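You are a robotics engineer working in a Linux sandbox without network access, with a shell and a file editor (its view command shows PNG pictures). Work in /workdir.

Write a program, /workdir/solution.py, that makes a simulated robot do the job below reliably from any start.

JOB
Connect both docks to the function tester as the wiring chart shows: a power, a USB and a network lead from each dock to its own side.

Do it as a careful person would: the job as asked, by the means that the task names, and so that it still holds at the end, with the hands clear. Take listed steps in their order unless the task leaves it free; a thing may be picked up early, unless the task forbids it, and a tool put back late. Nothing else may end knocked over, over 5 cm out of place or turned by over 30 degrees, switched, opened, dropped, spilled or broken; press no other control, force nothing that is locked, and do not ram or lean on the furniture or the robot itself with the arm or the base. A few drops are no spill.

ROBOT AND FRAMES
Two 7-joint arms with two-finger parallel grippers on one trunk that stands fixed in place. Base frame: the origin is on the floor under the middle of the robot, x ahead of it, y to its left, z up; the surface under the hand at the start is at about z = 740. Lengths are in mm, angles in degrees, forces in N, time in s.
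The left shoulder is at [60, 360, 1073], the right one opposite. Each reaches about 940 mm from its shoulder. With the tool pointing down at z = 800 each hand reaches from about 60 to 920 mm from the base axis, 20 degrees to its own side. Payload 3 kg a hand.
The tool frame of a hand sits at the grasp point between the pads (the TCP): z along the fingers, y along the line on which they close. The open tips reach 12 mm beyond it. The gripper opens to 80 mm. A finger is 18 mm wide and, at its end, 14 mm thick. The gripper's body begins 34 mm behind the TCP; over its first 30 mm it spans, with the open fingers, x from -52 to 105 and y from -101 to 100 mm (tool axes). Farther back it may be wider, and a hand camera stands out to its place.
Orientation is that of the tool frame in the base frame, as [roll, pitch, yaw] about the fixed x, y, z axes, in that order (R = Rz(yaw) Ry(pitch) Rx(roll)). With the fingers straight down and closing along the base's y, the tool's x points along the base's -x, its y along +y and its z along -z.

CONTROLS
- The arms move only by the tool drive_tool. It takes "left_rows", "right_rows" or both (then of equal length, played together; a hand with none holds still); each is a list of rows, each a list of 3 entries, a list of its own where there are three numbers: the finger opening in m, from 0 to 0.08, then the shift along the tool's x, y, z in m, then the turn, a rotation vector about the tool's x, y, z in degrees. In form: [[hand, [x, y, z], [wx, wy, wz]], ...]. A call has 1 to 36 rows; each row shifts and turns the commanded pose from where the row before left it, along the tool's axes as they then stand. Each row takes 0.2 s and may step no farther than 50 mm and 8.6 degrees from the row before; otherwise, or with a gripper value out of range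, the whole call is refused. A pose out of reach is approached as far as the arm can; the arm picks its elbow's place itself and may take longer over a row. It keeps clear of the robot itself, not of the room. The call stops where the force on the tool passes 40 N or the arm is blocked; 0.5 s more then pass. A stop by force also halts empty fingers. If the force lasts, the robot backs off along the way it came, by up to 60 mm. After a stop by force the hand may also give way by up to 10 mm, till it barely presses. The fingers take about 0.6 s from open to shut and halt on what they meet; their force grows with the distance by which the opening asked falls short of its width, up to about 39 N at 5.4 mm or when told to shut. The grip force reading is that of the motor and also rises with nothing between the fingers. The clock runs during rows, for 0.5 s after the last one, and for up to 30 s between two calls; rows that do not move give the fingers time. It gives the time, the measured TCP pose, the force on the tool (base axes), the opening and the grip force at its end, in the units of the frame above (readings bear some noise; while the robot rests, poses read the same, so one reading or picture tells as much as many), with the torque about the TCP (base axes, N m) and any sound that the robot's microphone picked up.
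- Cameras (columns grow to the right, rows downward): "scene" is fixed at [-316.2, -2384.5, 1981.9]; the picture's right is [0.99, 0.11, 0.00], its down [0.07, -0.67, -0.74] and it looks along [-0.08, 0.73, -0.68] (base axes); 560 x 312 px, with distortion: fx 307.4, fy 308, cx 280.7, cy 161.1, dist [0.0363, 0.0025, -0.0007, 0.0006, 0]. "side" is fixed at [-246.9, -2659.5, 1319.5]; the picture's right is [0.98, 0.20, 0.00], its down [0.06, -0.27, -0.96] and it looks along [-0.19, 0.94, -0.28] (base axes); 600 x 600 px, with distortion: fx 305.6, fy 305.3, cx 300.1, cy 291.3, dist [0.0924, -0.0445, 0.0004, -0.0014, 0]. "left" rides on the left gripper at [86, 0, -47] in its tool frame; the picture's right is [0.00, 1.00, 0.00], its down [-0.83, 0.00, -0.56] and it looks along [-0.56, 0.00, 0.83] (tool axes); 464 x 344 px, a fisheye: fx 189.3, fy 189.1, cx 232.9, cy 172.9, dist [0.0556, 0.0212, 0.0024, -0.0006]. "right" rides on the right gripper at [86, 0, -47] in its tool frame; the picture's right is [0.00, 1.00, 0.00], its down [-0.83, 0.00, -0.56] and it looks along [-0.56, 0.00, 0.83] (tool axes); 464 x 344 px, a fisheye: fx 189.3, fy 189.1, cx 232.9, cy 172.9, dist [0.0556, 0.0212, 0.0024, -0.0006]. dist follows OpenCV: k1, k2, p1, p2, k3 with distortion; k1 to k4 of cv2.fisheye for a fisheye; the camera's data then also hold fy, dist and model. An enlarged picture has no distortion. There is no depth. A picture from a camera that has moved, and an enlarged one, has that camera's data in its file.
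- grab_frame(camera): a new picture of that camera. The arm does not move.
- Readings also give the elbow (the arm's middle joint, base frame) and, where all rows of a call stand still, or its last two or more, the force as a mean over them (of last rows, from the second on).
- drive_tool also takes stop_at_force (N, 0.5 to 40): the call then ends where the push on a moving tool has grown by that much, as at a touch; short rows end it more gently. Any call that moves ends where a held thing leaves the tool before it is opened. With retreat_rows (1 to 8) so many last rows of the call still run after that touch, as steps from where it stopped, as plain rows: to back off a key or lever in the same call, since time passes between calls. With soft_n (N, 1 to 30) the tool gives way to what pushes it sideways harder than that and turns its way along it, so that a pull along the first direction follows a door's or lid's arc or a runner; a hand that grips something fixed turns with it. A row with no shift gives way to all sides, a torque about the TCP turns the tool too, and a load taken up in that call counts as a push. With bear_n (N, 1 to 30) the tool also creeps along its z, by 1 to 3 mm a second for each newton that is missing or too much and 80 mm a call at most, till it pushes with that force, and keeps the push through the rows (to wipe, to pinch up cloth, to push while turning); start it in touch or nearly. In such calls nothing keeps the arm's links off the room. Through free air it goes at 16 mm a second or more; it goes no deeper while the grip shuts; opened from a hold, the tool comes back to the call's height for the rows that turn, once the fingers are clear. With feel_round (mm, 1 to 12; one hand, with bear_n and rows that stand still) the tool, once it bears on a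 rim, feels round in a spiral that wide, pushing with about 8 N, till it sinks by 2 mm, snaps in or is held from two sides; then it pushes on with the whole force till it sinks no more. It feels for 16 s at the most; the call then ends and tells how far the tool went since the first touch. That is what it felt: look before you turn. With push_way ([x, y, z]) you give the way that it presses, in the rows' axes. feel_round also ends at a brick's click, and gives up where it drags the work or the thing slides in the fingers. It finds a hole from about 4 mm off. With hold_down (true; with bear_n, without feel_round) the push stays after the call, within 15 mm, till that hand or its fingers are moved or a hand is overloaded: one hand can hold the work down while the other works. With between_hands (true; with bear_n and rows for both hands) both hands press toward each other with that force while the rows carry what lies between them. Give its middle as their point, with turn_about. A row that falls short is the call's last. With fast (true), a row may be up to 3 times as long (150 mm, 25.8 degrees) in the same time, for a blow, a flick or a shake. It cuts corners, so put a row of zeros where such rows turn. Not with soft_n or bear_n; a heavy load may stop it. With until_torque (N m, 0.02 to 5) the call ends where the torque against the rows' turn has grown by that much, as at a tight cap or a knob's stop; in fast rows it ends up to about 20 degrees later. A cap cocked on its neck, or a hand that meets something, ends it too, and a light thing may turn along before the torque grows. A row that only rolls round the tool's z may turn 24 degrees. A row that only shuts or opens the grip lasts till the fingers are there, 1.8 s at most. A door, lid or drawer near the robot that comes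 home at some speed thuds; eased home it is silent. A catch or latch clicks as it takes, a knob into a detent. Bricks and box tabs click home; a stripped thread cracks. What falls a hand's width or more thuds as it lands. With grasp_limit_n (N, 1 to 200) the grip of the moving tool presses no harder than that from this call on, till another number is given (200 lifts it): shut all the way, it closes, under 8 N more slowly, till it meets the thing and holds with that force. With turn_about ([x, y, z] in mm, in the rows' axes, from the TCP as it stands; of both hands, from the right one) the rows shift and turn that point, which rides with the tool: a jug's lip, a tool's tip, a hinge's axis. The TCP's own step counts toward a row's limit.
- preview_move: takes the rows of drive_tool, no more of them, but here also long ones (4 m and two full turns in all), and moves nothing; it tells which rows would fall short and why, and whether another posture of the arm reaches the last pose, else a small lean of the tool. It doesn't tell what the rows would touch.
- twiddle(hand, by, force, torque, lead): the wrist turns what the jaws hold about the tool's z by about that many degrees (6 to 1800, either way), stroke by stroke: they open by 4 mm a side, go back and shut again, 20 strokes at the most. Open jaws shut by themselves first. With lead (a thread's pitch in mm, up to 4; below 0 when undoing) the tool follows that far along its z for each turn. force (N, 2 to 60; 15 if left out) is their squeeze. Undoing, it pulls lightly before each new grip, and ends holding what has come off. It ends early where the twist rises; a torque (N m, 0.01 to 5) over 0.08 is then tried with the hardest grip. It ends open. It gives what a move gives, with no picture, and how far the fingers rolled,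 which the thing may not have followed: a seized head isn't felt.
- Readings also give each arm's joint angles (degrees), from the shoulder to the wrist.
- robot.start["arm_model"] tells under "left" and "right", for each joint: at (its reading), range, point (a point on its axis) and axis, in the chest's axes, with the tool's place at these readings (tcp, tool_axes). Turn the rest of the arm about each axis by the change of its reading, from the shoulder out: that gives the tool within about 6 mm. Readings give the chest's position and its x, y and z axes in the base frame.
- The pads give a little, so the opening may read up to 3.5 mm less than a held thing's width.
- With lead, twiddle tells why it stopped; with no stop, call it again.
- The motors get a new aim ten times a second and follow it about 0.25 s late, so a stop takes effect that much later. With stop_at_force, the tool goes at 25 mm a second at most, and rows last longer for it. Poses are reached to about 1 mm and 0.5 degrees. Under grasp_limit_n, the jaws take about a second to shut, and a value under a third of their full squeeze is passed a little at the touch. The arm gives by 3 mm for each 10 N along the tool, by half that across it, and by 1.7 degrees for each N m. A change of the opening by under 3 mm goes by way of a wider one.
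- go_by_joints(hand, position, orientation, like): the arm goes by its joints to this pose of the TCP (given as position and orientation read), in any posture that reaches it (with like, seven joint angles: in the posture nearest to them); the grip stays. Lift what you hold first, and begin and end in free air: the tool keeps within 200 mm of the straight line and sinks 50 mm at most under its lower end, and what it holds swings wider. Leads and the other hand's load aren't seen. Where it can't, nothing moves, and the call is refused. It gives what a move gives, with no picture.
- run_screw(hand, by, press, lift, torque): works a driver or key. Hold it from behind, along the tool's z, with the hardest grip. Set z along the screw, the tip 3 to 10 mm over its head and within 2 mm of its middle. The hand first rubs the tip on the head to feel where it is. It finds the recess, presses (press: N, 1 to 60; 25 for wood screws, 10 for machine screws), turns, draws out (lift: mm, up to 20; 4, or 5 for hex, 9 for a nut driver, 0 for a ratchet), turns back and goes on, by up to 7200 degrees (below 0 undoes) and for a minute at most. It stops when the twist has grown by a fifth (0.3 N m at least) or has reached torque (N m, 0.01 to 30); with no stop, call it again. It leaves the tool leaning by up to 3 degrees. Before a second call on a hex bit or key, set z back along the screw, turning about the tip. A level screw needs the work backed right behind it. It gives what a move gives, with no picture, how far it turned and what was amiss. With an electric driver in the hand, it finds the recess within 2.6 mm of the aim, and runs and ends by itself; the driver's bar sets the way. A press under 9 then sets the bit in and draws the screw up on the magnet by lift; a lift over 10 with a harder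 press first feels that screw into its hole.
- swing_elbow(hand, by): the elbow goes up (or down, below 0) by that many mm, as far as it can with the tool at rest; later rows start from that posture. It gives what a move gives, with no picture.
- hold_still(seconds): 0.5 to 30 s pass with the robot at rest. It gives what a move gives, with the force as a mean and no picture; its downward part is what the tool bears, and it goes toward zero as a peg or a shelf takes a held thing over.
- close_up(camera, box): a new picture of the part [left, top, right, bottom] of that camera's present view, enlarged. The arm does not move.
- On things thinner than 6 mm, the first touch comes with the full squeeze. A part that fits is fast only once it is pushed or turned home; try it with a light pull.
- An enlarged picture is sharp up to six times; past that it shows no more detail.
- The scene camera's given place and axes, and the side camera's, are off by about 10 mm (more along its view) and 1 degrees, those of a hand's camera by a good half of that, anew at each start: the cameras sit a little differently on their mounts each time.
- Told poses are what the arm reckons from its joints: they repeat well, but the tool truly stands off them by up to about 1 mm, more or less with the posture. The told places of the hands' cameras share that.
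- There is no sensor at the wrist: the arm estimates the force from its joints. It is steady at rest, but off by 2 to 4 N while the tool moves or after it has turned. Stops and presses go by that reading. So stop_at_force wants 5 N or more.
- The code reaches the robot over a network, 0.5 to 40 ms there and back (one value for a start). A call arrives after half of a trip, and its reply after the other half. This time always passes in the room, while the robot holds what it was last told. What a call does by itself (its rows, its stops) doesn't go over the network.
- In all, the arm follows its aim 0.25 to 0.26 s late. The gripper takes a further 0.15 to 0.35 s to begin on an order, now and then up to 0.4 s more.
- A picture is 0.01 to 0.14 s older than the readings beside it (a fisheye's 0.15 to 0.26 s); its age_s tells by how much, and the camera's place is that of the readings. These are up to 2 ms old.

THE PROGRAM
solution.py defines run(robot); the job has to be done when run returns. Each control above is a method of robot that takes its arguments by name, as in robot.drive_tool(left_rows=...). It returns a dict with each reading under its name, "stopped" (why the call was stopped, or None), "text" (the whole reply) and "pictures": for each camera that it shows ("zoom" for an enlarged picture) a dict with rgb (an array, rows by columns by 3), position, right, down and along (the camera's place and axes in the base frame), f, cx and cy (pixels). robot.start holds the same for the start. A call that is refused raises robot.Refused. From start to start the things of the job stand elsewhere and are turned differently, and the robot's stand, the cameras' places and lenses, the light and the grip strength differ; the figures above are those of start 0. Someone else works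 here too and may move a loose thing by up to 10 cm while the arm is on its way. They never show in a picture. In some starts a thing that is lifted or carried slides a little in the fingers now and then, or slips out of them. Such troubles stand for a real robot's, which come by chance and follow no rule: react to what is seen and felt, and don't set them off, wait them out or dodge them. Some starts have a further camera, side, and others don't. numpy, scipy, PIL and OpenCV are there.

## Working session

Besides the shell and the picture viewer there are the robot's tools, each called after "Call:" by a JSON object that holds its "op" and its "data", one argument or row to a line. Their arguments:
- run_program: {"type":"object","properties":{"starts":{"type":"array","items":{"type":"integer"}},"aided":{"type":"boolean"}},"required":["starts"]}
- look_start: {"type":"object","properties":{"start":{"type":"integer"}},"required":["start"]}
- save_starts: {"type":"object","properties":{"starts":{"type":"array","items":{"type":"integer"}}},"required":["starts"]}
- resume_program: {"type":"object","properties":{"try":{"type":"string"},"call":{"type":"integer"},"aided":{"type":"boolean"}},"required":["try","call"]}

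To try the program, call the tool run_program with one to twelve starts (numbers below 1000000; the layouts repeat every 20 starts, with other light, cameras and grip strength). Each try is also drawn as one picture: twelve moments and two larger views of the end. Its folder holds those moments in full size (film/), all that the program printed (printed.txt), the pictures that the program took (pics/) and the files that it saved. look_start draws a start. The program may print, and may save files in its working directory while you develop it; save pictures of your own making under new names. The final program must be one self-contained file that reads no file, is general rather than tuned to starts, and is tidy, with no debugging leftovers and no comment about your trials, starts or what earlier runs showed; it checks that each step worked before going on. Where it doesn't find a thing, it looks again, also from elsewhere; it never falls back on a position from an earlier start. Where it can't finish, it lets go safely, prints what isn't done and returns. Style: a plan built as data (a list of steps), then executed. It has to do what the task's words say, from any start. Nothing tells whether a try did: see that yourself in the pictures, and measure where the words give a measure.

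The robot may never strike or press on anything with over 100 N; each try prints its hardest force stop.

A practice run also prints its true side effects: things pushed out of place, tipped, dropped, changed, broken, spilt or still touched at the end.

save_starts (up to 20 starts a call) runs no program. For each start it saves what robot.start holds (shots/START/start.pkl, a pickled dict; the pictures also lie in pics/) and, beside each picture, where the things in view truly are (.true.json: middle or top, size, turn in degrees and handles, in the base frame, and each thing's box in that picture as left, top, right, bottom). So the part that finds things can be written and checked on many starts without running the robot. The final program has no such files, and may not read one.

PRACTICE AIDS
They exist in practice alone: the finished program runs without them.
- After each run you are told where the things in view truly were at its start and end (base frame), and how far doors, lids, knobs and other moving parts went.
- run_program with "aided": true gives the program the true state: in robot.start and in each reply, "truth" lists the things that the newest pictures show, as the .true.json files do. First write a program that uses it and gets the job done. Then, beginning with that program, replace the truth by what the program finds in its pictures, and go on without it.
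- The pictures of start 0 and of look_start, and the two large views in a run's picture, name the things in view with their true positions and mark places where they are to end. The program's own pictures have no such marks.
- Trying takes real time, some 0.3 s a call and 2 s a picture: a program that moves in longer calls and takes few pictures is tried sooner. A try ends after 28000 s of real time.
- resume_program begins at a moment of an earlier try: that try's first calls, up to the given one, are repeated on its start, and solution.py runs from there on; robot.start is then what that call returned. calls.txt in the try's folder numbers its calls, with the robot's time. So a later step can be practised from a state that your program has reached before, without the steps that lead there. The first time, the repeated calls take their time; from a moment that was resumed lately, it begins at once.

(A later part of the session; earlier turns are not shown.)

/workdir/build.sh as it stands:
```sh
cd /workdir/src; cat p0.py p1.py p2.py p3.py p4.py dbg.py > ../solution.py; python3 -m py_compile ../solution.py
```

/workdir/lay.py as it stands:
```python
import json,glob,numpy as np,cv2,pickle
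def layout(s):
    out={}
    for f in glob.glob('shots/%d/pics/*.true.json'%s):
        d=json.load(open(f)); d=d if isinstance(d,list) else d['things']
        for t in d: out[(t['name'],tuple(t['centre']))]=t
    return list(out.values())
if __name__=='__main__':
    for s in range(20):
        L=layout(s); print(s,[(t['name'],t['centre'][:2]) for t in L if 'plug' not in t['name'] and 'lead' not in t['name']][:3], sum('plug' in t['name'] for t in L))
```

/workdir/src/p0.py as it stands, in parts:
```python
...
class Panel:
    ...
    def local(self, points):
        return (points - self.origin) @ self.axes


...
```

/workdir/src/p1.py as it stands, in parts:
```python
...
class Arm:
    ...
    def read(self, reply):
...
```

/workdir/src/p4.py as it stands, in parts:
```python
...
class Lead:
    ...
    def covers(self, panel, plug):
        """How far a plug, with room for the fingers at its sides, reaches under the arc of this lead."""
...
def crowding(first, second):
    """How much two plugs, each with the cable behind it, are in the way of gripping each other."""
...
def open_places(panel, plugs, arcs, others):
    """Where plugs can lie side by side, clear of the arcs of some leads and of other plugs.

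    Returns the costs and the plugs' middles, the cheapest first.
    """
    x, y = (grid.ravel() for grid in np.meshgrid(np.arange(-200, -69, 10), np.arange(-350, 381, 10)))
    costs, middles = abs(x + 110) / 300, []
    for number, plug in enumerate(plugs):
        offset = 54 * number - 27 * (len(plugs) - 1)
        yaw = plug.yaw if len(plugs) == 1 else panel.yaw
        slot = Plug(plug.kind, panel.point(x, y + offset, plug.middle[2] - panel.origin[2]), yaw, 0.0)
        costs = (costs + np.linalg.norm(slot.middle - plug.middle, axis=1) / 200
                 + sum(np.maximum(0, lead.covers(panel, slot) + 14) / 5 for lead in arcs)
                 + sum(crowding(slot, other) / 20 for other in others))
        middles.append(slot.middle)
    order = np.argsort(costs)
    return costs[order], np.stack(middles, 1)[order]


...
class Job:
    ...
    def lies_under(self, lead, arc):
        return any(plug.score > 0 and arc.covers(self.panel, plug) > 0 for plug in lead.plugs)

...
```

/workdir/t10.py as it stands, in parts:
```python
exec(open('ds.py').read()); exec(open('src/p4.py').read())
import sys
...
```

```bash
            if self.room(arm, goal, 30) > 5 and arm.panel.local(goal.position)[0] > -270 and arm.reaches(goal, above):
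                note("  lay down at", arm.panel.local(middle)[:2].round(), round(yaw))
                self.carry(arm, above)
                lead.plugs[index] = plug._replace(middle=middle, yaw=yaw)
                return self.let_go(arm)
        raise Trouble("there is no open place for the plug")

    def move_plug(self, arm, lead, index, chart, wish):
        """Moves a plug over the mat, by its body or else by its cable."""
        plug = lead.plugs[index]
        spot, width = plug.middle - HOLD_BACK * heading(plug.yaw), plug.kind.body[1]
        on_body = 2.0 * sum(old.thickness != CABLE for old in lead.failed)
        holds = [(on_body, spot, plug.yaw, width), (on_body + 1, spot, plug.yaw + 180, width)]
        holds += [(2 + number / 8, point, yaw, CABLE) for number, (point, yaw) in enumerate(chart.trace(plug))][1::2]
        grasp = self.best_grasp(arm, chart, plug, holds, (10, 20, 0, -10), lead.failed)
        if grasp is None:
            raise Trouble("the %s cannot be gripped anywhere" % lead)
        note("  move", lead, brief(arm.panel, [plug]), "by", grasp.thickness, "at", np.linalg.norm((grasp.pose.position - plug.middle)[:2]).round())
        self.pick_up(arm, lead, grasp)
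        x, y, _ = arm.panel.local(plug.middle)
        if x > -70 and abs(y) < 300:
            arm.slide(arm.aim.position - 25 * arm.panel.inward + 8 * UP, step=5, stop_at_force=10)
        self.lay_down(arm, lead, index, grasp, wish)
        lead.failed.clear()

    def move_aside(self, arm, lead, arc):
        """Moves one plug of a lead toward where it will not lie under the arc of another."""
        plugs = self.ranked(lead)
        slots = next(self.places_for(lead, plugs, plugs), None)
        if slots is None:
            raise Trouble("there is no open place for the %s" % lead)

        def drawback(index):
            leftward = self.panel.local(slots[index])[1] - self.panel.local(plugs[index - 1].middle)[1]
            meets_mate = len(plugs) == 2 and (leftward if index else -leftward) < 40
            return not plugs[index].score, meets_mate, -arc.covers(self.panel, plugs[index])

        index = min(range(len(plugs)), key=drawback)
        self.move_plug(arm, lead, index, self.examine(arm, lead, index), slots[index])

    # ------------------------------------------------------------ plugging in

    def home_pose(self, arm, kind, socket, height, pitch=0.0):
        """Where the hand is when a plug is seated that it holds with this height of the tip and this pitch."""
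        tip = np.array([HOLD_BACK + kind.body[0] / 2 + kind.nose[0], 0.0, height])
        offset = arm.panel.axes @ turn("y", pitch) @ tip
        return Pose(arm.panel.point(kind.nose[0], socket) - offset, tool_axes(arm.panel.yaw, TILT - pitch))

    def line_up(self, arm, kind, socket, height):
        """Brings the held plug before its socket, measures how it sits in the fingers and returns the home pose."""
        home, inward, shots = self.home_pose(arm, kind, socket, height), arm.panel.inward, []
        for back, rise in ((45, 27), (24, 14), (15, 0)):
            pose = shifted(home, rise * UP - (kind.nose[0] + back) * inward)
            if not shots:
                self.carry(arm, pose)
            elif arm.slide(pose.position, step=5, rest=1, stop_at_force=12):
                raise Trouble("the way to the socket is blocked")
            frame = arm.pose.position + (corners((-12, 20), 26, 30) + (height - 2) * UP) @ held_frame(arm.pose).T
            shots.append((arm.look_at(frame), arm.pose))
        if not arm.holds(kind.body[1]):
            raise Trouble("the plug has slipped in the fingers")
        height, pitch = measure_held(shots, kind, height) or (height, 0.0)
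        for left_over in (2.0, 4.0, 6.0):
            home = self.home_pose(arm, kind, socket, height, pitch - np.clip(pitch, -left_over, left_over))
            if abs(pitch) < 12 and clearance(arm.panel, FIXTURES, home, kind.body[1]) > 1:
                return home
        raise Trouble("the plug sits askew in the fingers")

    def push_home(self, arm, kind, home):
        """Pushes the held plug into the socket, feeling for it if need be; tells whether it snapped in."""
        inward, snaps = arm.panel.inward, arm.snaps
        arm.slide(home.position - (kind.nose[0] + 5) * inward, home.rotation, step=3, rest=1, stop_at_force=10)
        arm.slide(home.position + 4 * inward, step=0.8, rest=1, stop_at_force=12)
        note("  push:", (arm.panel.local(arm.pose.position) - arm.panel.local(home.position)).round(1), arm.snaps > snaps, arm.force)
        if arm.snaps == snaps:
            arm.bear(inward, 13, feel_round=4)
            note("  feel:", (arm.panel.local(arm.pose.position) - arm.panel.local(home.position)).round(1), arm.snaps > snaps, arm.force)
        if arm.snaps > snaps or (home.position - arm.pose.position) @ inward < kind.nose[0] - 3:
            arm.bear(inward, 17)
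            note("  bear:", (arm.panel.local(arm.pose.position) - arm.panel.local(home.position)).round(1), arm.snaps > snaps, arm.force)
        return arm.snaps > snaps

    def release(self, arm, kind):
        """Takes the push off a seated plug, opens and lifts the hand away."""
        arm.slide(arm.pose.position - 0.3 * arm.panel.inward, rest=1)
        arm.grip(kind.body[1] + 5)
        arm.slide(arm.aim.position + 55 * UP - 12 * arm.panel.inward, step=8)

    def insert(self, arm, kind, socket):
        height = kind.body[2] / 2 - np.clip(arm.pose.position[2] - arm.panel.mat_z, TIP, TIP + 6)
        for _ in range(2):
            if self.push_home(arm, kind, self.line_up(arm, kind, socket, height)):
                return
            arm.slide(arm.pose.position - 22 * arm.panel.inward, step=3)
        raise Trouble("the plug did not snap in")

    def next_moves(self, lead):
        """Which plug may go into which socket now, best first; a plug never passes its mate, or the cable would kink."""
        places = [self.panel.local(plug.middle)[1] for plug in self.ranked(lead)]
        sockets = sorted(lead.empty)
        if len(sockets) == 1:
            return [(0, sockets[0])]
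        passing = (sockets[0] - places[1], places[0] - sockets[1])
        indices = sorted((index for index in (0, 1) if lead.plugs[index].score), key=passing.__getitem__)
        return [(index, sockets[index]) for index in indices if index == indices[0] or passing[index] < -30]

    def plug_in(self, arm, lead):
        """Plugs one end of a lead in, or moves it to where it can be picked up for that."""
        kind, awkward = lead.kind, []
        for index, socket in self.next_moves(lead):
            chart = self.examine(arm, lead, index)
            plug = lead.plugs[index]
            holds = [(abs(back - HOLD_BACK) / 2, plug.middle - back * heading(plug.yaw), plug.yaw, kind.body[1])
                     for back in (HOLD_BACK, HOLD_BACK + 3)]
            grasp = self.best_grasp(arm, chart, plug, holds, (TILT,), lead.failed)
            note(" plug", brief(arm.panel, [plug]), "->", socket, grasp and round(grasp.cost, 1))
            toward = lead.unseen_plug(arm.panel, socket).middle - 30 * arm.panel.inward - plug.middle
            wish = plug.middle + toward * 40 / max(np.linalg.norm(toward), 40)
            tries = sum(np.linalg.norm(old.pose.position - plug.middle) < 30 for old in lead.failed)
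            if grasp is not None and grasp.cost < 4 and tries < 2:
                break
            awkward.append((index, chart, wish))
        else:
            return self.move_plug(arm, lead, *awkward[0])
        self.pick_up(arm, lead, grasp)
        try:
            self.insert(arm, kind, socket)
        except Trouble:
            if arm.is_loaded():
                self.lay_down(arm, lead, index, grasp, wish)
            raise
        lead.empty.remove(socket)
        lead.plugs.pop(index)
        lead.failed.clear()
        self.release(arm, kind)

    def connect(self, arm, lead):
        """Clears other plugs from under the lead's arc and plugs both of its ends in."""
        while lead.empty:
            if lead.handled > 20:
                raise Trouble("no way was found to plug it in")
            self.look_round(arm, lead)
            under = [other for other in self.leads
                     if other is not lead and other.handled < 5 and len(lead.empty) == 2 and self.lies_under(other, lead)]
            if under:
                under[0].handled += 1
                self.move_aside(arm, under[0], lead)
            else:
                lead.handled += 1
                self.plug_in(arm, lead)

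    # ------------------------------------------------------------ checking

    def reseat(self, arm, kind, socket, gap):
        """Grips a plug in its socket and pushes it home; tells whether there was one."""
        hold = shifted(self.home_pose(arm, kind, socket, kind.body[2] / 2 - TIP - 1), -gap * arm.panel.inward)
        arm.grip(kind.body[1] + 6)
        self.fly(arm, shifted(hold, 45 * UP - 10 * arm.panel.inward))
        arm.slide(hold.position, step=3, rest=1, stop_at_force=8)
        arm.grip(0.0)
        there = arm.holds(kind.body[1])
        if there:
            arm.slide(hold.position + (gap + 3) * arm.panel.inward, step=0.8, rest=1, stop_at_force=12)
            arm.bear(arm.panel.inward, 17)
        self.release(arm, kind)
        return there

    def inspect(self, arm, _):
        """Looks at every plug of one side from above, and puts right what has come loose."""
        leads, gaps = [lead for lead in self.leads if lead.hand == arm.hand], {}
        for y in KINDS["USB"].sockets:
            self.fly(arm, aimed(arm.panel.point(-8, arm.side * y), 215, arm.panel.yaw, 90, -12))
            arm.settle()
            view = arm.look_at(arm.panel.point(-40, arm.side * y) + corners((-50, 40), 110, 0) @ arm.panel.axes.T)
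            gaps.update({socket: seating_gap(view, arm.panel, kind, socket)
                         for socket, kind in self.seated().items() if abs(socket - arm.side * y) < 40})
        note("inspect", gaps)
        loose = [socket for socket, gap in gaps.items() if gap is None or gap > 1.0]
        if not loose and not any(lead.empty for lead in leads):
            return
        for lead in leads:
            for socket in set(loose) & set(lead.sockets):
                if not self.reseat(arm, lead.kind, socket, min(gaps[socket] or 0.0, lead.kind.nose[0])):
                    lead.empty.append(socket)
                    lead.plugs.append(lead.unseen_plug(arm.panel, socket))
            self.connect(arm, lead)
        raise Trouble("not every plug was seen in its seat")


# ---------------------------------------------------------------- the plan

def survey_plan():
    return [Step(action, hand, None, 3) for hand, other in permutations(SIDES)
            for action, hand in (("park", other), ("survey", hand), ("take_stock", hand))]


def wiring_plan(leads):
    plan = []
    for hand in ("right", "left"):
        plan += [Step("connect", hand, lead, 8) for lead in leads if lead.hand == hand]
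        plan += [Step("inspect", hand, None, 5), Step("park", hand, None, 3)]
    return plan + [Step("inspect", "right", None, 5), Step("park", "right", None, 3)]


def execute(job, plan):
    """Carries out the steps, letting go safely after each failed try; returns the steps that never worked."""
    undone = []
    for step in plan:
        arm = job.arms[step.hand]
        for _ in range(step.tries):
            try:
                getattr(job, step.action)(arm, step.lead)
                break
            except Trouble as trouble:
                print("%s %s: %s" % (step.action, step.lead or step.hand, trouble))
            try:
                job.let_go(arm)
            except Trouble as trouble:
                print("letting go: %s" % trouble)
        else:
            undone.append(step)
    return undone


def run(robot):
    job = Job(robot)
    note_job(job)
    undone = execute(job, survey_plan())
    if all(arm.panel for arm in job.arms.values()):
        job.share_out()
        job.choose_order()
        undone = execute(job, wiring_plan(job.leads))
    remarks = ["the %s is not plugged in" % lead for lead in job.leads if lead.empty]
    remarks += ["%s %s" % (step.action, step.hand) for step in undone if step.lead is None]
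    print("Not done: " + "; ".join(remarks) if remarks else "All six leads are plugged in.")
EOF
cat >> src/dbg.py <<'EOF'
def brief(panel, plugs): return ' '.join('(%.0f,%.0f %.0f° %.2f)' % (*panel.local(p.middle)[:2], wrapped(p.yaw), p.score) for p in plugs)
EOF
sh build.sh
cat > t14.py <<'EOF'
import json,time
for f in ('p0','p1','p2','p3','p4'): exec(open(f'src/{f}.py').read())
np.set_printoptions(precision=2, suppress=True, linewidth=200)
def note(*a): pass
from lay import layout
from pics import table, picture
def brief(panel, plugs): return ' '.join('(%.0f,%.0f %.0f°)' % (*panel.local(p.middle)[:2], wrapped(p.yaw)) for p in plugs)
T=table('016')
ML=np.array([-3.54,5.8,-4.89,-0.32,-0.03,0.41]); PL=Panel(629.21,9.65,774.85,-0.02)
MR=np.array([3.72,5.18,9.09,0.47,0.77,-0.28]); PR=Panel(628.8,10.01,776.39,0.01)
calls=[int(l.split()[1]) for l,n in zip(open('runs/016_start10/log.txt'),list(open('runs/016_start10/log.txt'))[1:]) if n.startswith('inspect')]
for c in calls[:6]+calls[12:18]:
    pic=picture(T[c]); y=pic['position'][1]-10; M,P=(ML,PL) if y>0 else (MR,PR)
    print(c,{np.sign(y)*s: seating_gap(View(pic,M),P,k,np.sign(y)*s) for k in KINDS.values() for s in k.sockets if abs(s-abs(y))<48}.values())
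PAN={int(k):v for k,v in json.load(open('pan.json')).items()}
import pickle
for s in range(20):
    class R: start=pickle.load(open('shots/%d/start.pkl'%s,'rb'))
    def note_reply(*a): pass
    job=Job(R); job.panel=P=Panel(*PAN[s],775.6,0)
    for a in job.arms.values(): a.panel=P; a.chain.elbow_room=P.origin[1]+WALL-125 if a.side>0 else 520
    for t in layout(s):
        k=KINDS[{'usb':'USB'}.get(t['name'].split()[0],t['name'].split()[0])]
        if 'plug' in t['name']: job.sightings.append(Plug(k,np.array(t['centre']),t['yaw']+90,1.4))
        elif k.name=='network' and t['centre'][1]-P.origin[1]<-50:
            job.sightings+=[Plug(k,np.array([t['centre'][0]+95,t['centre'][1]+d,747]),0,1.4) for d in (-26,26)]
    job.share_out(); t0=time.time(); job.choose_order()
    out=[]
    for n,l in enumerate(job.leads):
        c=max([(a.covers(P,p),a.kind.name[0]) for a in job.leads[:n] for p in l.plugs],default=(-99,''))
        out.append(l.kind.name[0]+('[%s%.0f]'%(c[1],c[0]) if c[0]>-8 else ''))
    print(s,' '.join(out),'%.1fs'%(time.time()-t0))
    for n,l in enumerate(job.leads):
        for o in job.leads[n+1:]:
            if job.lies_under(o,l):
                pl=job.ranked(o); sl=next(job.places_for(o,pl,pl),None)
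                print('      ',o,brief(P,pl),'->',None if sl is None else P.local(sl)[:,:2].round().tolist())
                if sl is not None: o.plugs=[p._replace(middle=m,yaw=0) for p,m in zip(pl,sl)]
        l.plugs=[]; l.empty=[]
EOF
python3 t14.py
```

```text
327 dict_values([np.float64(0.5), np.float64(-0.75), np.float64(-0.75)])
331 dict_values([np.float64(-0.75), np.float64(-0.75), np.float64(-0.75)])
367 dict_values([np.float64(-1.0), np.float64(-0.75), np.float64(-0.75)])
371 dict_values([np.float64(-0.75), np.float64(-0.75), np.float64(-0.75)])
407 dict_values([np.float64(-0.75), np.float64(-0.5), np.float64(-0.5)])
411 dict_values([np.float64(-0.5), np.float64(-0.5), np.float64(-0.5)])
1046 dict_values([np.float64(-0.5), None, np.float64(-0.25)])
1050 dict_values([np.float64(-0.5), np.float64(-0.25), np.float64(-0.25)])
1163 dict_values([np.float64(-0.75), np.float64(-0.25), np.float64(-0.5)])
1167 dict_values([np.float64(-0.5), np.float64(-0.25), np.float64(0.0)])
1193 dict_values([np.float64(-0.25), np.float64(0.0), np.float64(-0.25)])
1197 dict_values([np.float64(-0.25), np.float64(0.0), np.float64(0.0)])
0 p n U[n3] p U n[p-1] 0.7s
       right USB lead (-117,-68 5°) (-122,-16 5°) -> [[-140.0, -67.0], [-140.0, -13.0]]
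1 p U[p6] n[U31] p U n[U58] 0.9s
       right USB lead (-91,-89 -20°) (-73,-40 -20°) -> [[-90.0, -67.0], [-90.0, -13.0]]
       right network lead (-105,-243 0°) (-105,-191 0°) -> [[-70.0, -317.0], [-70.0, -263.0]]
       left network lead (-87,135 -32°) (-58,181 -31°) -> [[-130.0, -47.0], [-130.0, 7.0]]
2 p U n n U[n22] p[n29] 0.7s
       left USB lead (-132,164 6°) (-138,216 6°) -> [[-160.0, 193.0], [-160.0, 247.0]]
       left power lead (-124,44 -17°) (-108,94 -17°) -> [[-110.0, -27.0], [-110.0, 27.0]]
3 U p n U n[U-2] p[n39] 0.5s
       left power lead (-64,47 33°) (-92,90 33°) -> [[-120.0, -37.0], [-120.0, 17.0]]
4 p U n[U37] p U n[U35] 0.6s
       right network lead (-124,-226 0°) (-124,-174 0°) -> [[-90.0, -317.0], [-90.0, -263.0]]
       left network lead (-123,110 8°) (-131,161 8°) -> [[-110.0, -17.0], [-110.0, 37.0]]
5 p U n n p[n67] U 0.5s
       left power lead (-69,58 -1°) (-68,110 -1°) -> [[-130.0, 3.0], [-130.0, 57.0]]
6 p n[p16] U p U n[U71] 0.7s
       right network lead (-107,-239 0°) (-107,-187 0°) -> [[-80.0, -287.0], [-80.0, -233.0]]
       left network lead (-94,121 -35°) (-65,163 -35°) -> [[-150.0, -67.0], [-150.0, -13.0]]
7 p U n p U n[U65] 0.6s
       left network lead (-82,140 23°) (-95,192 22°) -> [[-130.0, -57.0], [-130.0, -3.0]]
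8 p U[p-8] n n p[n47] U 0.5s
       left power lead (-38,11 13°) (-49,62 12°) -> [[-110.0, -27.0], [-110.0, 27.0]]
9 p U[p-5] n n p U[n-7] 0.4s
10 p U n n p[n35] U[n4] 0.7s
       left power lead (-74,28 14°) (-86,79 14°) -> [[-120.0, -7.0], [-120.0, 47.0]]
       left USB lead (-89,257 20°) (-107,306 20°) -> [[-110.0, 263.0], [-110.0, 317.0]]
11 p U[p23] n[p-8] p U n[U51] 0.7s
       right USB lead (-82,-105 -1°) (-81,-53 -1°) -> [[-80.0, -67.0], [-80.0, -13.0]]
       left network lead (-114,140 -2°) (-112,192 -2°) -> [[-200.0, 183.0], [-200.0, 237.0]]
12 p U n[U47] p U n[U27] 0.7s
       right network lead (-71,-243 0°) (-71,-191 0°) -> [[-110.0, -297.0], [-110.0, -243.0]]
       left network lead (-145,127 4°) (-148,179 4°) -> [[-200.0, 183.0], [-200.0, 237.0]]
13 p U n n U[n1] p[n65] 0.5s
       left USB lead (-158,157 -2°) (-156,209 -2°) -> [[-170.0, 183.0], [-170.0, 237.0]]
       left power lead (-48,42 6°) (-54,93 7°) -> [[-110.0, -27.0], [-110.0, 27.0]]
14 p U n n p[n59] U 0.4s
       left power lead (-59,36 11°) (-60,87 9°) -> [[-110.0, -27.0], [-110.0, 27.0]]
15 p U[p-5] n n p[n29] U 0.4s
       left power lead (-90,12 -11°) (-81,63 -11°) -> [[-110.0, -27.0], [-110.0, 27.0]]
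16 p U n n p[n64] U 0.4s
       left power lead (-51,51 11°) (-66,101 14°) -> [[-130.0, 3.0], [-130.0, 57.0]]
17 p U[p27] n[U22] n p[n2] U 0.6s
       right USB lead (-53,-103 28°) (-77,-57 29°) -> [[-80.0, -67.0], [-80.0, -13.0]]
       right network lead (-113,-249 0°) (-113,-197 0°) -> [[-110.0, -297.0], [-110.0, -243.0]]
       left power lead (-114,20 8°) (-121,72 8°) -> [[-130.0, 3.0], [-130.0, 57.0]]
18 p U[p5] n n p[n48] U 0.7s
       right USB lead (-58,-85 -28°) (-34,-39 -28°) -> [[-130.0, -67.0], [-130.0, -13.0]]
       left power lead (-70,17 -10°) (-61,68 -10°) -> [[-110.0, -27.0], [-110.0, 27.0]]
19 p U[p23] n n p[n60] U 0.5s
       right USB lead (-105,-108 -5°) (-101,-56 -5°) -> [[-80.0, -67.0], [-80.0, -13.0]]
       left power lead (-57,33 -1°) (-56,85 -1°) -> [[-110.0, -27.0], [-110.0, 27.0]]
```

```bash
cd /workdir && python3 - <<'EOF'
p=open('src/p4.py').read()
old=p[p.index("        costs = (costs + np.linalg.norm(slot.middle"):p.index("        middles.append(slot.middle)")]
new='''        way = np.linalg.norm(slot.middle - plug.middle, axis=1) / 120
        costs = costs + way / 2 + way ** 2 + sum(np.maximum(0, lead.covers(panel, slot) + 14) / 5 for lead in arcs)
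        for other in others:
            before, between = panel.local(np.array([plug.middle, other.middle]))[:, 1]
            costs = costs + crowding(slot, other) / 20 + ((between - before) * (y + offset - between) > 0)
'''
p=p.replace(old,new)
p=p.replace("arc.covers(self.panel, plug) > 0 for plug in lead.plugs)","arc.covers(self.panel, plug) > 4 for plug in lead.plugs)")
p=p.replace("gap is None or gap > 1.0]","gap is None or gap > 0.8]")
open('src/p4.py','w').write(p)
EOF
sh build.sh; python3 t14.py | tail -n +13
```

```text
0 p n U[n3] p U n[p-1] 0.4s
1 p U[p6] n[U31] n p[n59] U[n32] 0.6s
       right USB lead (-91,-89 -20°) (-73,-40 -20°) -> [[-90.0, -67.0], [-90.0, -13.0]]
       right network lead (-105,-243 0°) (-105,-191 0°) -> [[-70.0, -317.0], [-70.0, -263.0]]
       left power lead (-75,36 -14°) (-62,86 -14°) -> [[-120.0, -7.0], [-120.0, 47.0]]
       left USB lead (-52,245 18°) (-67,295 12°) -> [[-70.0, 243.0], [-70.0, 297.0]]
2 p U n n U[n22] p[n29] 0.6s
       left USB lead (-132,164 6°) (-138,216 6°) -> [[-180.0, 163.0], [-180.0, 217.0]]
       left power lead (-124,44 -17°) (-108,94 -17°) -> [[-120.0, -17.0], [-120.0, 37.0]]
3 U p n U n[U-2] p[n39] 0.5s
       left power lead (-64,47 33°) (-92,90 33°) -> [[-120.0, -37.0], [-120.0, 17.0]]
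4 p U n[U37] p U n[U35] 0.6s
       right network lead (-124,-226 0°) (-124,-174 0°) -> [[-90.0, -307.0], [-90.0, -253.0]]
       left network lead (-123,110 8°) (-131,161 8°) -> [[-200.0, 53.0], [-200.0, 107.0]]
5 p U n n p[n67] U 0.5s
       left power lead (-69,58 -1°) (-68,110 -1°) -> [[-130.0, 3.0], [-130.0, 57.0]]
6 p n[p16] U n p[n62] U[n10] 0.7s
       right network lead (-107,-239 0°) (-107,-187 0°) -> [[-80.0, -287.0], [-80.0, -233.0]]
       left power lead (-45,24 0°) (-45,76 2°) -> [[-110.0, -27.0], [-110.0, 27.0]]
       left USB lead (-52,270 2°) (-54,322 2°) -> [[-70.0, 243.0], [-70.0, 297.0]]
7 p U n n p[n43] U[n16] 0.6s
       left power lead (-87,32 -9°) (-79,83 -9°) -> [[-120.0, -7.0], [-120.0, 47.0]]
       left USB lead (-84,238 -2°) (-82,290 -2°) -> [[-70.0, 243.0], [-70.0, 297.0]]
8 p U[p-8] n n p[n47] U 0.5s
       left power lead (-38,11 13°) (-49,62 12°) -> [[-110.0, -27.0], [-110.0, 27.0]]
9 p U[p-5] n n p U[n-7] 0.4s
10 p U n n p[n35] U[n4] 0.6s
       left power lead (-74,28 14°) (-86,79 14°) -> [[-120.0, -7.0], [-120.0, 47.0]]
       left USB lead (-89,257 20°) (-107,306 20°) -> [[-110.0, 263.0], [-110.0, 317.0]]
11 p U[p23] n[p-8] p U n[U51] 0.7s
       right USB lead (-82,-105 -1°) (-81,-53 -1°) -> [[-80.0, -67.0], [-80.0, -13.0]]
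       left network lead (-114,140 -2°) (-112,192 -2°) -> [[-200.0, 183.0], [-200.0, 237.0]]
12 p U n[U47] p U n[U27] 0.8s
       right network lead (-71,-243 0°) (-71,-191 0°) -> [[-110.0, -297.0], [-110.0, -243.0]]
       left network lead (-145,127 4°) (-148,179 4°) -> [[-200.0, 183.0], [-200.0, 237.0]]
13 p U n n U[n1] p[n65] 0.7s
       left power lead (-48,42 6°) (-54,93 7°) -> [[-120.0, -7.0], [-120.0, 47.0]]
14 p U n n p[n59] U 0.6s
       left power lead (-59,36 11°) (-60,87 9°) -> [[-120.0, -7.0], [-120.0, 47.0]]
15 p U[p-5] n n p[n29] U 0.5s
       left power lead (-90,12 -11°) (-81,63 -11°) -> [[-120.0, -7.0], [-120.0, 47.0]]
16 p U n n p[n64] U 0.5s
       left power lead (-51,51 11°) (-66,101 14°) -> [[-120.0, -7.0], [-120.0, 47.0]]
17 p U[p27] n[U22] n p[n2] U 0.5s
       right USB lead (-53,-103 28°) (-77,-57 29°) -> [[-80.0, -67.0], [-80.0, -13.0]]
       right network lead (-113,-249 0°) (-113,-197 0°) -> [[-110.0, -297.0], [-110.0, -243.0]]
18 U p[U38] n n p[n48] U 0.5s
       right power lead (-145,-168 -25°) (-123,-121 -25°) -> [[-200.0, -167.0], [-200.0, -113.0]]
       left power lead (-70,17 -10°) (-61,68 -10°) -> [[-110.0, -27.0], [-110.0, 27.0]]
19 p U[p23] n n p[n60] U 0.5s
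       right USB lead (-105,-108 -5°) (-101,-56 -5°) -> [[-80.0, -67.0], [-80.0, -13.0]]
       left power lead (-57,33 -1°) (-56,85 -1°) -> [[-120.0, -7.0], [-120.0, 47.0]]
```

```bash
cd /workdir && sed -i 's/arc.covers(self.panel, plug) > 4 for/arc.covers(self.panel, plug) > 6 for/' src/p4.py && sh build.sh
```

```text
(no output)
```

Call:
{"op": "run_program", "data": {
  "starts": [10,3,4,5,11,14]
}}

```text
start 10: the program ran to its end; ended at 935 s after 649 calls; force stops 1, the hardest at 40 N; side effects: none; picture: runs/017_start10/film.png
truly, at the start (base frame, mm): power lead middle [452.0, 39.0, 743.0]; power plug middle [543.0, 89.0, 746.0], turned -76.0 degrees; power plug middle [555.0, 38.0, 746.0], turned -76.0 degrees; usb lead middle [437.0, 257.0, 742.0]; usb plug middle [522.0, 316.0, 744.0], turned -70.0 degrees; usb plug middle [540.0, 267.0, 744.0], turned -70.0 degrees; network lead middle [394.0, 117.0, 743.0]; network plug middle [477.0, 181.0, 747.0], turned -67.0 degrees; network plug middle [498.0, 133.0, 747.0], turned -67.0 degrees; power lead middle [449.0, -142.0, 743.0]; power plug middle [547.0, -108.0, 746.0], turned -85.0 degrees; power plug middle [551.0, -159.0, 746.0], turned -85.0 degrees; usb lead middle [433.0, -35.0, 742.0]; usb plug middle [531.0, -6.0, 744.0], turned -89.0 degrees; usb plug middle [533.0, -58.0, 744.0], turned -89.0 degrees; network lead middle [500.0, -316.0, 743.0]
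truly, at the end (base frame, mm): power lead middle [519.0, 154.0, 760.0]; power plug middle [616.0, 194.0, 776.0], turned -90.0 degrees; power plug middle [616.0, 114.0, 776.0], turned -90.0 degrees; usb lead middle [523.0, 154.0, 763.0]; usb plug middle [616.0, 230.0, 776.0], turned -90.0 degrees; usb plug middle [616.0, 78.0, 775.0], turned -90.0 degrees; network lead middle [538.0, 154.0, 758.0]; network plug middle [619.0, 266.0, 776.0], turned -90.0 degrees; network plug middle [619.0, 42.0, 776.0], turned -90.0 degrees; power lead middle [522.0, -142.0, 756.0]; power plug middle [616.0, -94.0, 776.0], turned -90.0 degrees; power plug middle [616.0, -174.0, 776.0], turned -90.0 degrees; usb lead middle [524.0, -134.0, 760.0]; usb plug middle [616.0, -58.0, 776.0], turned -90.0 degrees; usb plug middle [616.0, -210.0, 775.0], turned -90.0 degrees; network lead middle [535.0, -135.0, 766.0]
649 All six leads are plugged in.

start 3: the program ran to its end; ended at 1033 s after 719 calls; force stops 1, the hardest at 40 N; side effects: none; picture: runs/017_start3/film.png
truly, at the start (base frame, mm): power lead middle [517.0, 26.0, 747.0]; power plug middle [587.0, 100.0, 746.0], turned -57.0 degrees; power plug middle [615.0, 57.0, 746.0], turned -57.0 degrees; usb lead middle [541.0, 203.0, 742.0]; usb plug middle [640.0, 231.0, 744.0], turned -89.0 degrees; usb plug middle [642.0, 179.0, 744.0], turned -89.0 degrees; network lead middle [406.0, 84.0, 742.0]; network plug middle [505.0, 119.0, 747.0], turned -85.0 degrees; network plug middle [509.0, 67.0, 747.0], turned -85.0 degrees; power lead middle [394.0, -64.0, 741.0]; power plug middle [494.0, -38.0, 746.0], turned -90.0 degrees; power plug middle [494.0, -90.0, 746.0], turned -90.0 degrees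; usb lead middle [519.0, -89.0, 744.0]; usb plug middle [622.0, -99.0, 744.0], turned -114.0 degrees; usb plug middle [601.0, -147.0, 744.0], turned -114.0 degrees; network lead middle [652.0, -373.0, 743.0]
truly, at the end (base frame, mm): power lead middle [569.0, 156.0, 761.0]; power plug middle [666.0, 194.0, 776.0], turned -90.0 degrees; power plug middle [666.0, 114.0, 776.0], turned -90.0 degrees; usb lead middle [573.0, 153.0, 764.0]; usb plug middle [666.0, 230.0, 776.0], turned -90.0 degrees; usb plug middle [666.0, 78.0, 776.0], turned -90.0 degrees; network lead middle [585.0, 156.0, 770.0]; network plug middle [669.0, 266.0, 776.0], turned -90.0 degrees; network plug middle [669.0, 42.0, 776.0], turned -90.0 degrees; power lead middle [569.0, -133.0, 759.0]; power plug middle [666.0, -94.0, 776.0], turned -90.0 degrees; power plug middle [666.0, -174.0, 776.0], turned -90.0 degrees; usb lead middle [574.0, -135.0, 757.0]; usb plug middle [666.0, -58.0, 776.0], turned -90.0 degrees; usb plug middle [666.0, -209.0, 775.0], turned -92.0 degrees; network lead middle [586.0, -132.0, 766.0]
289 connect right network lead: the right arm met something on its way
612 connect left network lead: the fingers shut to 0.0 mm instead of 15 mm
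719 All six leads are plugged in.

start 4: the program ran to its end; ended at 1164 s after 752 calls; force stops 2, the hardest at 40 N; side effects: none; picture: runs/017_start4/film.png
truly, at the start (base frame, mm): power lead middle [403.0, 159.0, 743.0]; power plug middle [491.0, 214.0, 746.0], turned -73.0 degrees; power plug middle [506.0, 164.0, 746.0], turned -75.0 degrees; usb lead middle [294.0, 335.0, 742.0]; usb plug middle [393.0, 363.0, 744.0], turned -89.0 degrees; usb plug middle [394.0, 311.0, 744.0], turned -89.0 degrees; network lead middle [302.0, 180.0, 744.0]; network plug middle [398.0, 221.0, 747.0], turned -82.0 degrees; network plug middle [406.0, 170.0, 747.0], turned -82.0 degrees; power lead middle [375.0, -137.0, 750.0]; power plug middle [468.0, -99.0, 746.0], turned -82.0 degrees; power plug middle [476.0, -150.0, 746.0], turned -82.0 degrees; usb lead middle [375.0, 78.0, 744.0]; usb plug middle [475.0, 52.0, 744.0], turned -117.0 degrees; usb plug middle [449.0, 7.0, 744.0], turned -121.0 degrees; network lead middle [310.0, -140.0, 743.0]
truly, at the end (base frame, mm): power lead middle [419.0, 205.0, 759.0]; power plug middle [516.0, 244.0, 776.0], turned -90.0 degrees; power plug middle [516.0, 164.0, 776.0], turned -90.0 degrees; usb lead middle [423.0, 204.0, 763.0]; usb plug middle [516.0, 280.0, 776.0], turned -90.0 degrees; usb plug middle [516.0, 128.0, 776.0], turned -90.0 degrees; network lead middle [435.0, 205.0, 768.0]; network plug middle [519.0, 316.0, 776.0], turned -90.0 degrees; network plug middle [519.0, 92.0, 776.0], turned -90.0 degrees; power lead middle [419.0, -83.0, 763.0]; power plug middle [516.0, -44.0, 776.0], turned -90.0 degrees; power plug middle [516.0, -124.0, 776.0], turned -90.0 degrees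; usb lead middle [422.0, -86.0, 768.0]; usb plug middle [516.0, -8.0, 776.0], turned -90.0 degrees; usb plug middle [516.0, -160.0, 775.0], turned -90.0 degrees; network lead middle [438.0, -84.0, 759.0]
270 connect right USB lead: the plug did not snap in
752 All six leads are plugged in.

start 5: the program ran to its end; ended at 990 s after 685 calls; force stops 0; side effects: none; picture: runs/017_start5/film.png
truly, at the start (base frame, mm): power lead middle [510.0, 96.0, 743.0]; power plug middle [611.0, 120.0, 746.0], turned -91.0 degrees; power plug middle [610.0, 68.0, 746.0], turned -91.0 degrees; usb lead middle [405.0, 201.0, 742.0]; usb plug middle [475.0, 277.0, 744.0], turned -58.0 degrees; usb plug middle [501.0, 236.0, 747.0], turned -52.0 degrees; network lead middle [506.0, 192.0, 743.0]; network plug middle [606.0, 206.0, 747.0], turned -92.0 degrees; network plug middle [607.0, 154.0, 747.0], turned -99.0 degrees; power lead middle [508.0, -154.0, 743.0]; power plug middle [610.0, -135.0, 746.0], turned -94.0 degrees; power plug middle [606.0, -187.0, 746.0], turned -94.0 degrees; usb lead middle [538.0, 21.0, 742.0]; usb plug middle [641.0, 29.0, 744.0], turned -101.0 degrees; usb plug middle [631.0, -22.0, 744.0], turned -101.0 degrees; network lead middle [476.0, -325.0, 743.0]
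truly, at the end (base frame, mm): power lead middle [569.0, 155.0, 760.0]; power plug middle [666.0, 194.0, 776.0], turned -90.0 degrees; power plug middle [666.0, 114.0, 776.0], turned -90.0 degrees; usb lead middle [573.0, 154.0, 763.0]; usb plug middle [666.0, 230.0, 776.0], turned -90.0 degrees; usb plug middle [666.0, 78.0, 776.0], turned -90.0 degrees; network lead middle [588.0, 155.0, 758.0]; network plug middle [669.0, 266.0, 775.0], turned -91.0 degrees; network plug middle [669.0, 42.0, 776.0], turned -90.0 degrees; power lead middle [569.0, -132.0, 759.0]; power plug middle [666.0, -94.0, 776.0], turned -90.0 degrees; power plug middle [666.0, -174.0, 776.0], turned -90.0 degrees; usb lead middle [574.0, -133.0, 763.0]; usb plug middle [666.0, -58.0, 776.0], turned -90.0 degrees; usb plug middle [666.0, -210.0, 776.0], turned -90.0 degrees; network lead middle [586.0, -131.0, 768.0]
685 All six leads are plugged in.

start 11: the program ran to its end; ended at 1012 s after 675 calls; force stops 0; side effects: none; picture: runs/017_start11/film.png
truly, at the start (base frame, mm): power lead middle [525.0, 86.0, 743.0]; power plug middle [610.0, 145.0, 746.0], turned -70.0 degrees; power plug middle [627.0, 96.0, 746.0], turned -70.0 degrees; usb lead middle [531.0, 369.0, 742.0]; usb plug middle [634.0, 359.0, 744.0], turned -110.0 degrees; usb plug middle [616.0, 310.0, 744.0], turned -110.0 degrees; network lead middle [465.0, 229.0, 743.0]; network plug middle [567.0, 252.0, 747.0], turned -92.0 degrees; network plug middle [565.0, 200.0, 747.0], turned -92.0 degrees; power lead middle [436.0, -95.0, 743.0]; power plug middle [535.0, -64.0, 746.0], turned -87.0 degrees; power plug middle [537.0, -115.0, 746.0], turned -87.0 degrees; usb lead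 middle [498.0, -18.0, 742.0]; usb plug middle [598.0, 7.0, 744.0], turned -91.0 degrees; usb plug middle [597.0, -45.0, 744.0], turned -91.0 degrees; network lead middle [418.0, -169.0, 743.0]
truly, at the end (base frame, mm): power lead middle [569.0, 203.0, 759.0]; power plug middle [666.0, 244.0, 776.0], turned -90.0 degrees; power plug middle [666.0, 164.0, 776.0], turned -90.0 degrees; usb lead middle [573.0, 205.0, 762.0]; usb plug middle [666.0, 280.0, 776.0], turned -90.0 degrees; usb plug middle [666.0, 128.0, 776.0], turned -90.0 degrees; network lead middle [585.0, 204.0, 767.0]; network plug middle [669.0, 316.0, 776.0], turned -90.0 degrees; network plug middle [669.0, 92.0, 776.0], turned -90.0 degrees; power lead middle [569.0, -84.0, 760.0]; power plug middle [666.0, -44.0, 776.0], turned -90.0 degrees; power plug middle [666.0, -124.0, 776.0], turned -90.0 degrees; usb lead middle [574.0, -84.0, 759.0]; usb plug middle [666.0, -8.0, 776.0], turned -90.0 degrees; usb plug middle [666.0, -160.0, 776.0], turned -90.0 degrees; network lead middle [586.0, -83.0, 766.0]
380 inspect right: the right arm cannot reach there
381 inspect right: the right arm cannot reach there
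381 inspect right: the right arm cannot reach there
381 inspect right: the right arm cannot reach there
381 inspect right: the right arm cannot reach there
674 inspect right: the right arm cannot reach there
674 inspect right: the right arm cannot reach there
674 inspect right: the right arm cannot reach there
674 inspect right: the right arm cannot reach there
674 inspect right: the right arm cannot reach there
675 Not done: inspect right; inspect right

start 14: the program ran to its end; ended at 2453 s after 1579 calls; force stops 1, the hardest at 52 N; side effects: none; picture: runs/017_start14/film.png
truly, at the start (base frame, mm): power lead middle [371.0, 56.0, 744.0]; power plug middle [469.0, 97.0, 746.0], turned -81.0 degrees; power plug middle [470.0, 46.0, 746.0], turned -79.0 degrees; usb lead middle [278.0, 232.0, 742.0]; usb plug middle [358.0, 297.0, 744.0], turned -66.0 degrees; usb plug middle [379.0, 250.0, 744.0], turned -66.0 degrees; network lead middle [288.0, 148.0, 743.0]; network plug middle [389.0, 176.0, 747.0], turned -89.0 degrees; network plug middle [390.0, 124.0, 747.0], turned -89.0 degrees; power lead middle [373.0, -149.0, 743.0]; power plug middle [472.0, -121.0, 746.0], turned -89.0 degrees; power plug middle [473.0, -173.0, 746.0], turned -89.0 degrees; usb lead middle [346.0, -7.0, 743.0]; usb plug middle [449.0, -10.0, 745.0], turned -105.0 degrees; usb plug middle [434.0, -60.0, 744.0], turned -106.0 degrees; network lead middle [482.0, -281.0, 743.0]
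truly, at the end (base frame, mm): power lead middle [441.0, -77.0, 768.0]; power plug middle [381.0, -1.0, 747.0], turned 115.0 degrees; power plug middle [441.0, 27.0, 747.0], turned 94.0 degrees; usb lead middle [278.0, 232.0, 742.0]; usb plug middle [358.0, 297.0, 744.0], turned -66.0 degrees; usb plug middle [378.0, 252.0, 745.0], turned -63.0 degrees; network lead middle [437.0, 154.0, 762.0]; network plug middle [519.0, 266.0, 776.0], turned -90.0 degrees; network plug middle [519.0, 42.0, 776.0], turned -90.0 degrees; power lead middle [419.0, -133.0, 757.0]; power plug middle [516.0, -94.0, 775.0], turned -90.0 degrees; power plug middle [516.0, -174.0, 776.0], turned -90.0 degrees; usb lead middle [393.0, 30.0, 755.0]; usb plug middle [516.0, 78.0, 776.0], turned 90.0 degrees; usb plug middle [350.0, 123.0, 744.0], turned 157.0 degrees; network lead middle [250.0, 154.0, 744.0]
thing on its way
489 connect left network lead: the fingers shut to 0.0 mm instead of 15 mm
553 connect left network lead: the fingers shut to 0.0 mm instead of 4 mm
587 connect left network lead: the fingers shut to 0.0 mm instead of 4 mm
619 connect left network lead: the fingers shut to 0.0 mm instead of 4 mm
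652 connect left network lead: the fingers shut to 0.0 mm instead of 4 mm
685 connect left network lead: the fingers shut to 0.0 mm instead of 4 mm
757 connect left network lead: the fingers shut to 16.1 mm instead of 15 mm
778 connect left power lead: the left power lead cannot be gripped anywhere
791 connect left power lead: the left power lead cannot be gripped anywhere
804 connect left power lead: the left power lead cannot be gripped anywhere
817 connect left power lead: the left power lead cannot be gripped anywhere
830 connect left power lead: the left power lead cannot be gripped anywhere
843 connect left power lead: the left power lead cannot be gripped anywhere
856 connect left power lead: the left power lead cannot be gripped anywhere
869 connect left power lead: the left power lead cannot be gripped anywhere
891 connect left USB lead: the fingers shut to 0.0 mm instead of 4 mm
920 connect left USB lead: the fingers shut to 0.0 mm instead of 4 mm
948 connect left USB lead: the fingers shut to 0.0 mm instead of 4 mm
977 connect left USB lead: the fingers shut to 0.0 mm instead of 4 mm
1006 connect left USB lead: the fingers shut to 0.0 mm instead of 4 mm
1034 connect left USB lead: the fingers shut to 0.0 mm instead of 4 mm
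1133 connect left USB lead: a move was refused: it found no way there; nothing moved
1160 connect left USB lead: a move was refused: it found no way there; nothing moved
1243 inspect left: the left power lead cannot be gripped anywhere
1274 inspect left: the left power lead cannot be gripped anywhere
1305 inspect left: the left power lead cannot be gripped anywhere
1336 inspect left: the left power lead cannot be gripped anywhere
1356 inspect left: the left power lead cannot be gripped anywhere
1424 inspect right: the plug is no longer where it was
1462 inspect right: the plug is no longer where it was
1500 inspect right: the plug is no longer where it was
1538 inspect right: the plug is no longer where it was
1576 inspect right: the plug is no longer where it was
1579 Not done: the right USB lead is not plugged in; the left power lead is not plugged in; the left USB lead is not plugged in; inspect left; inspect right
```

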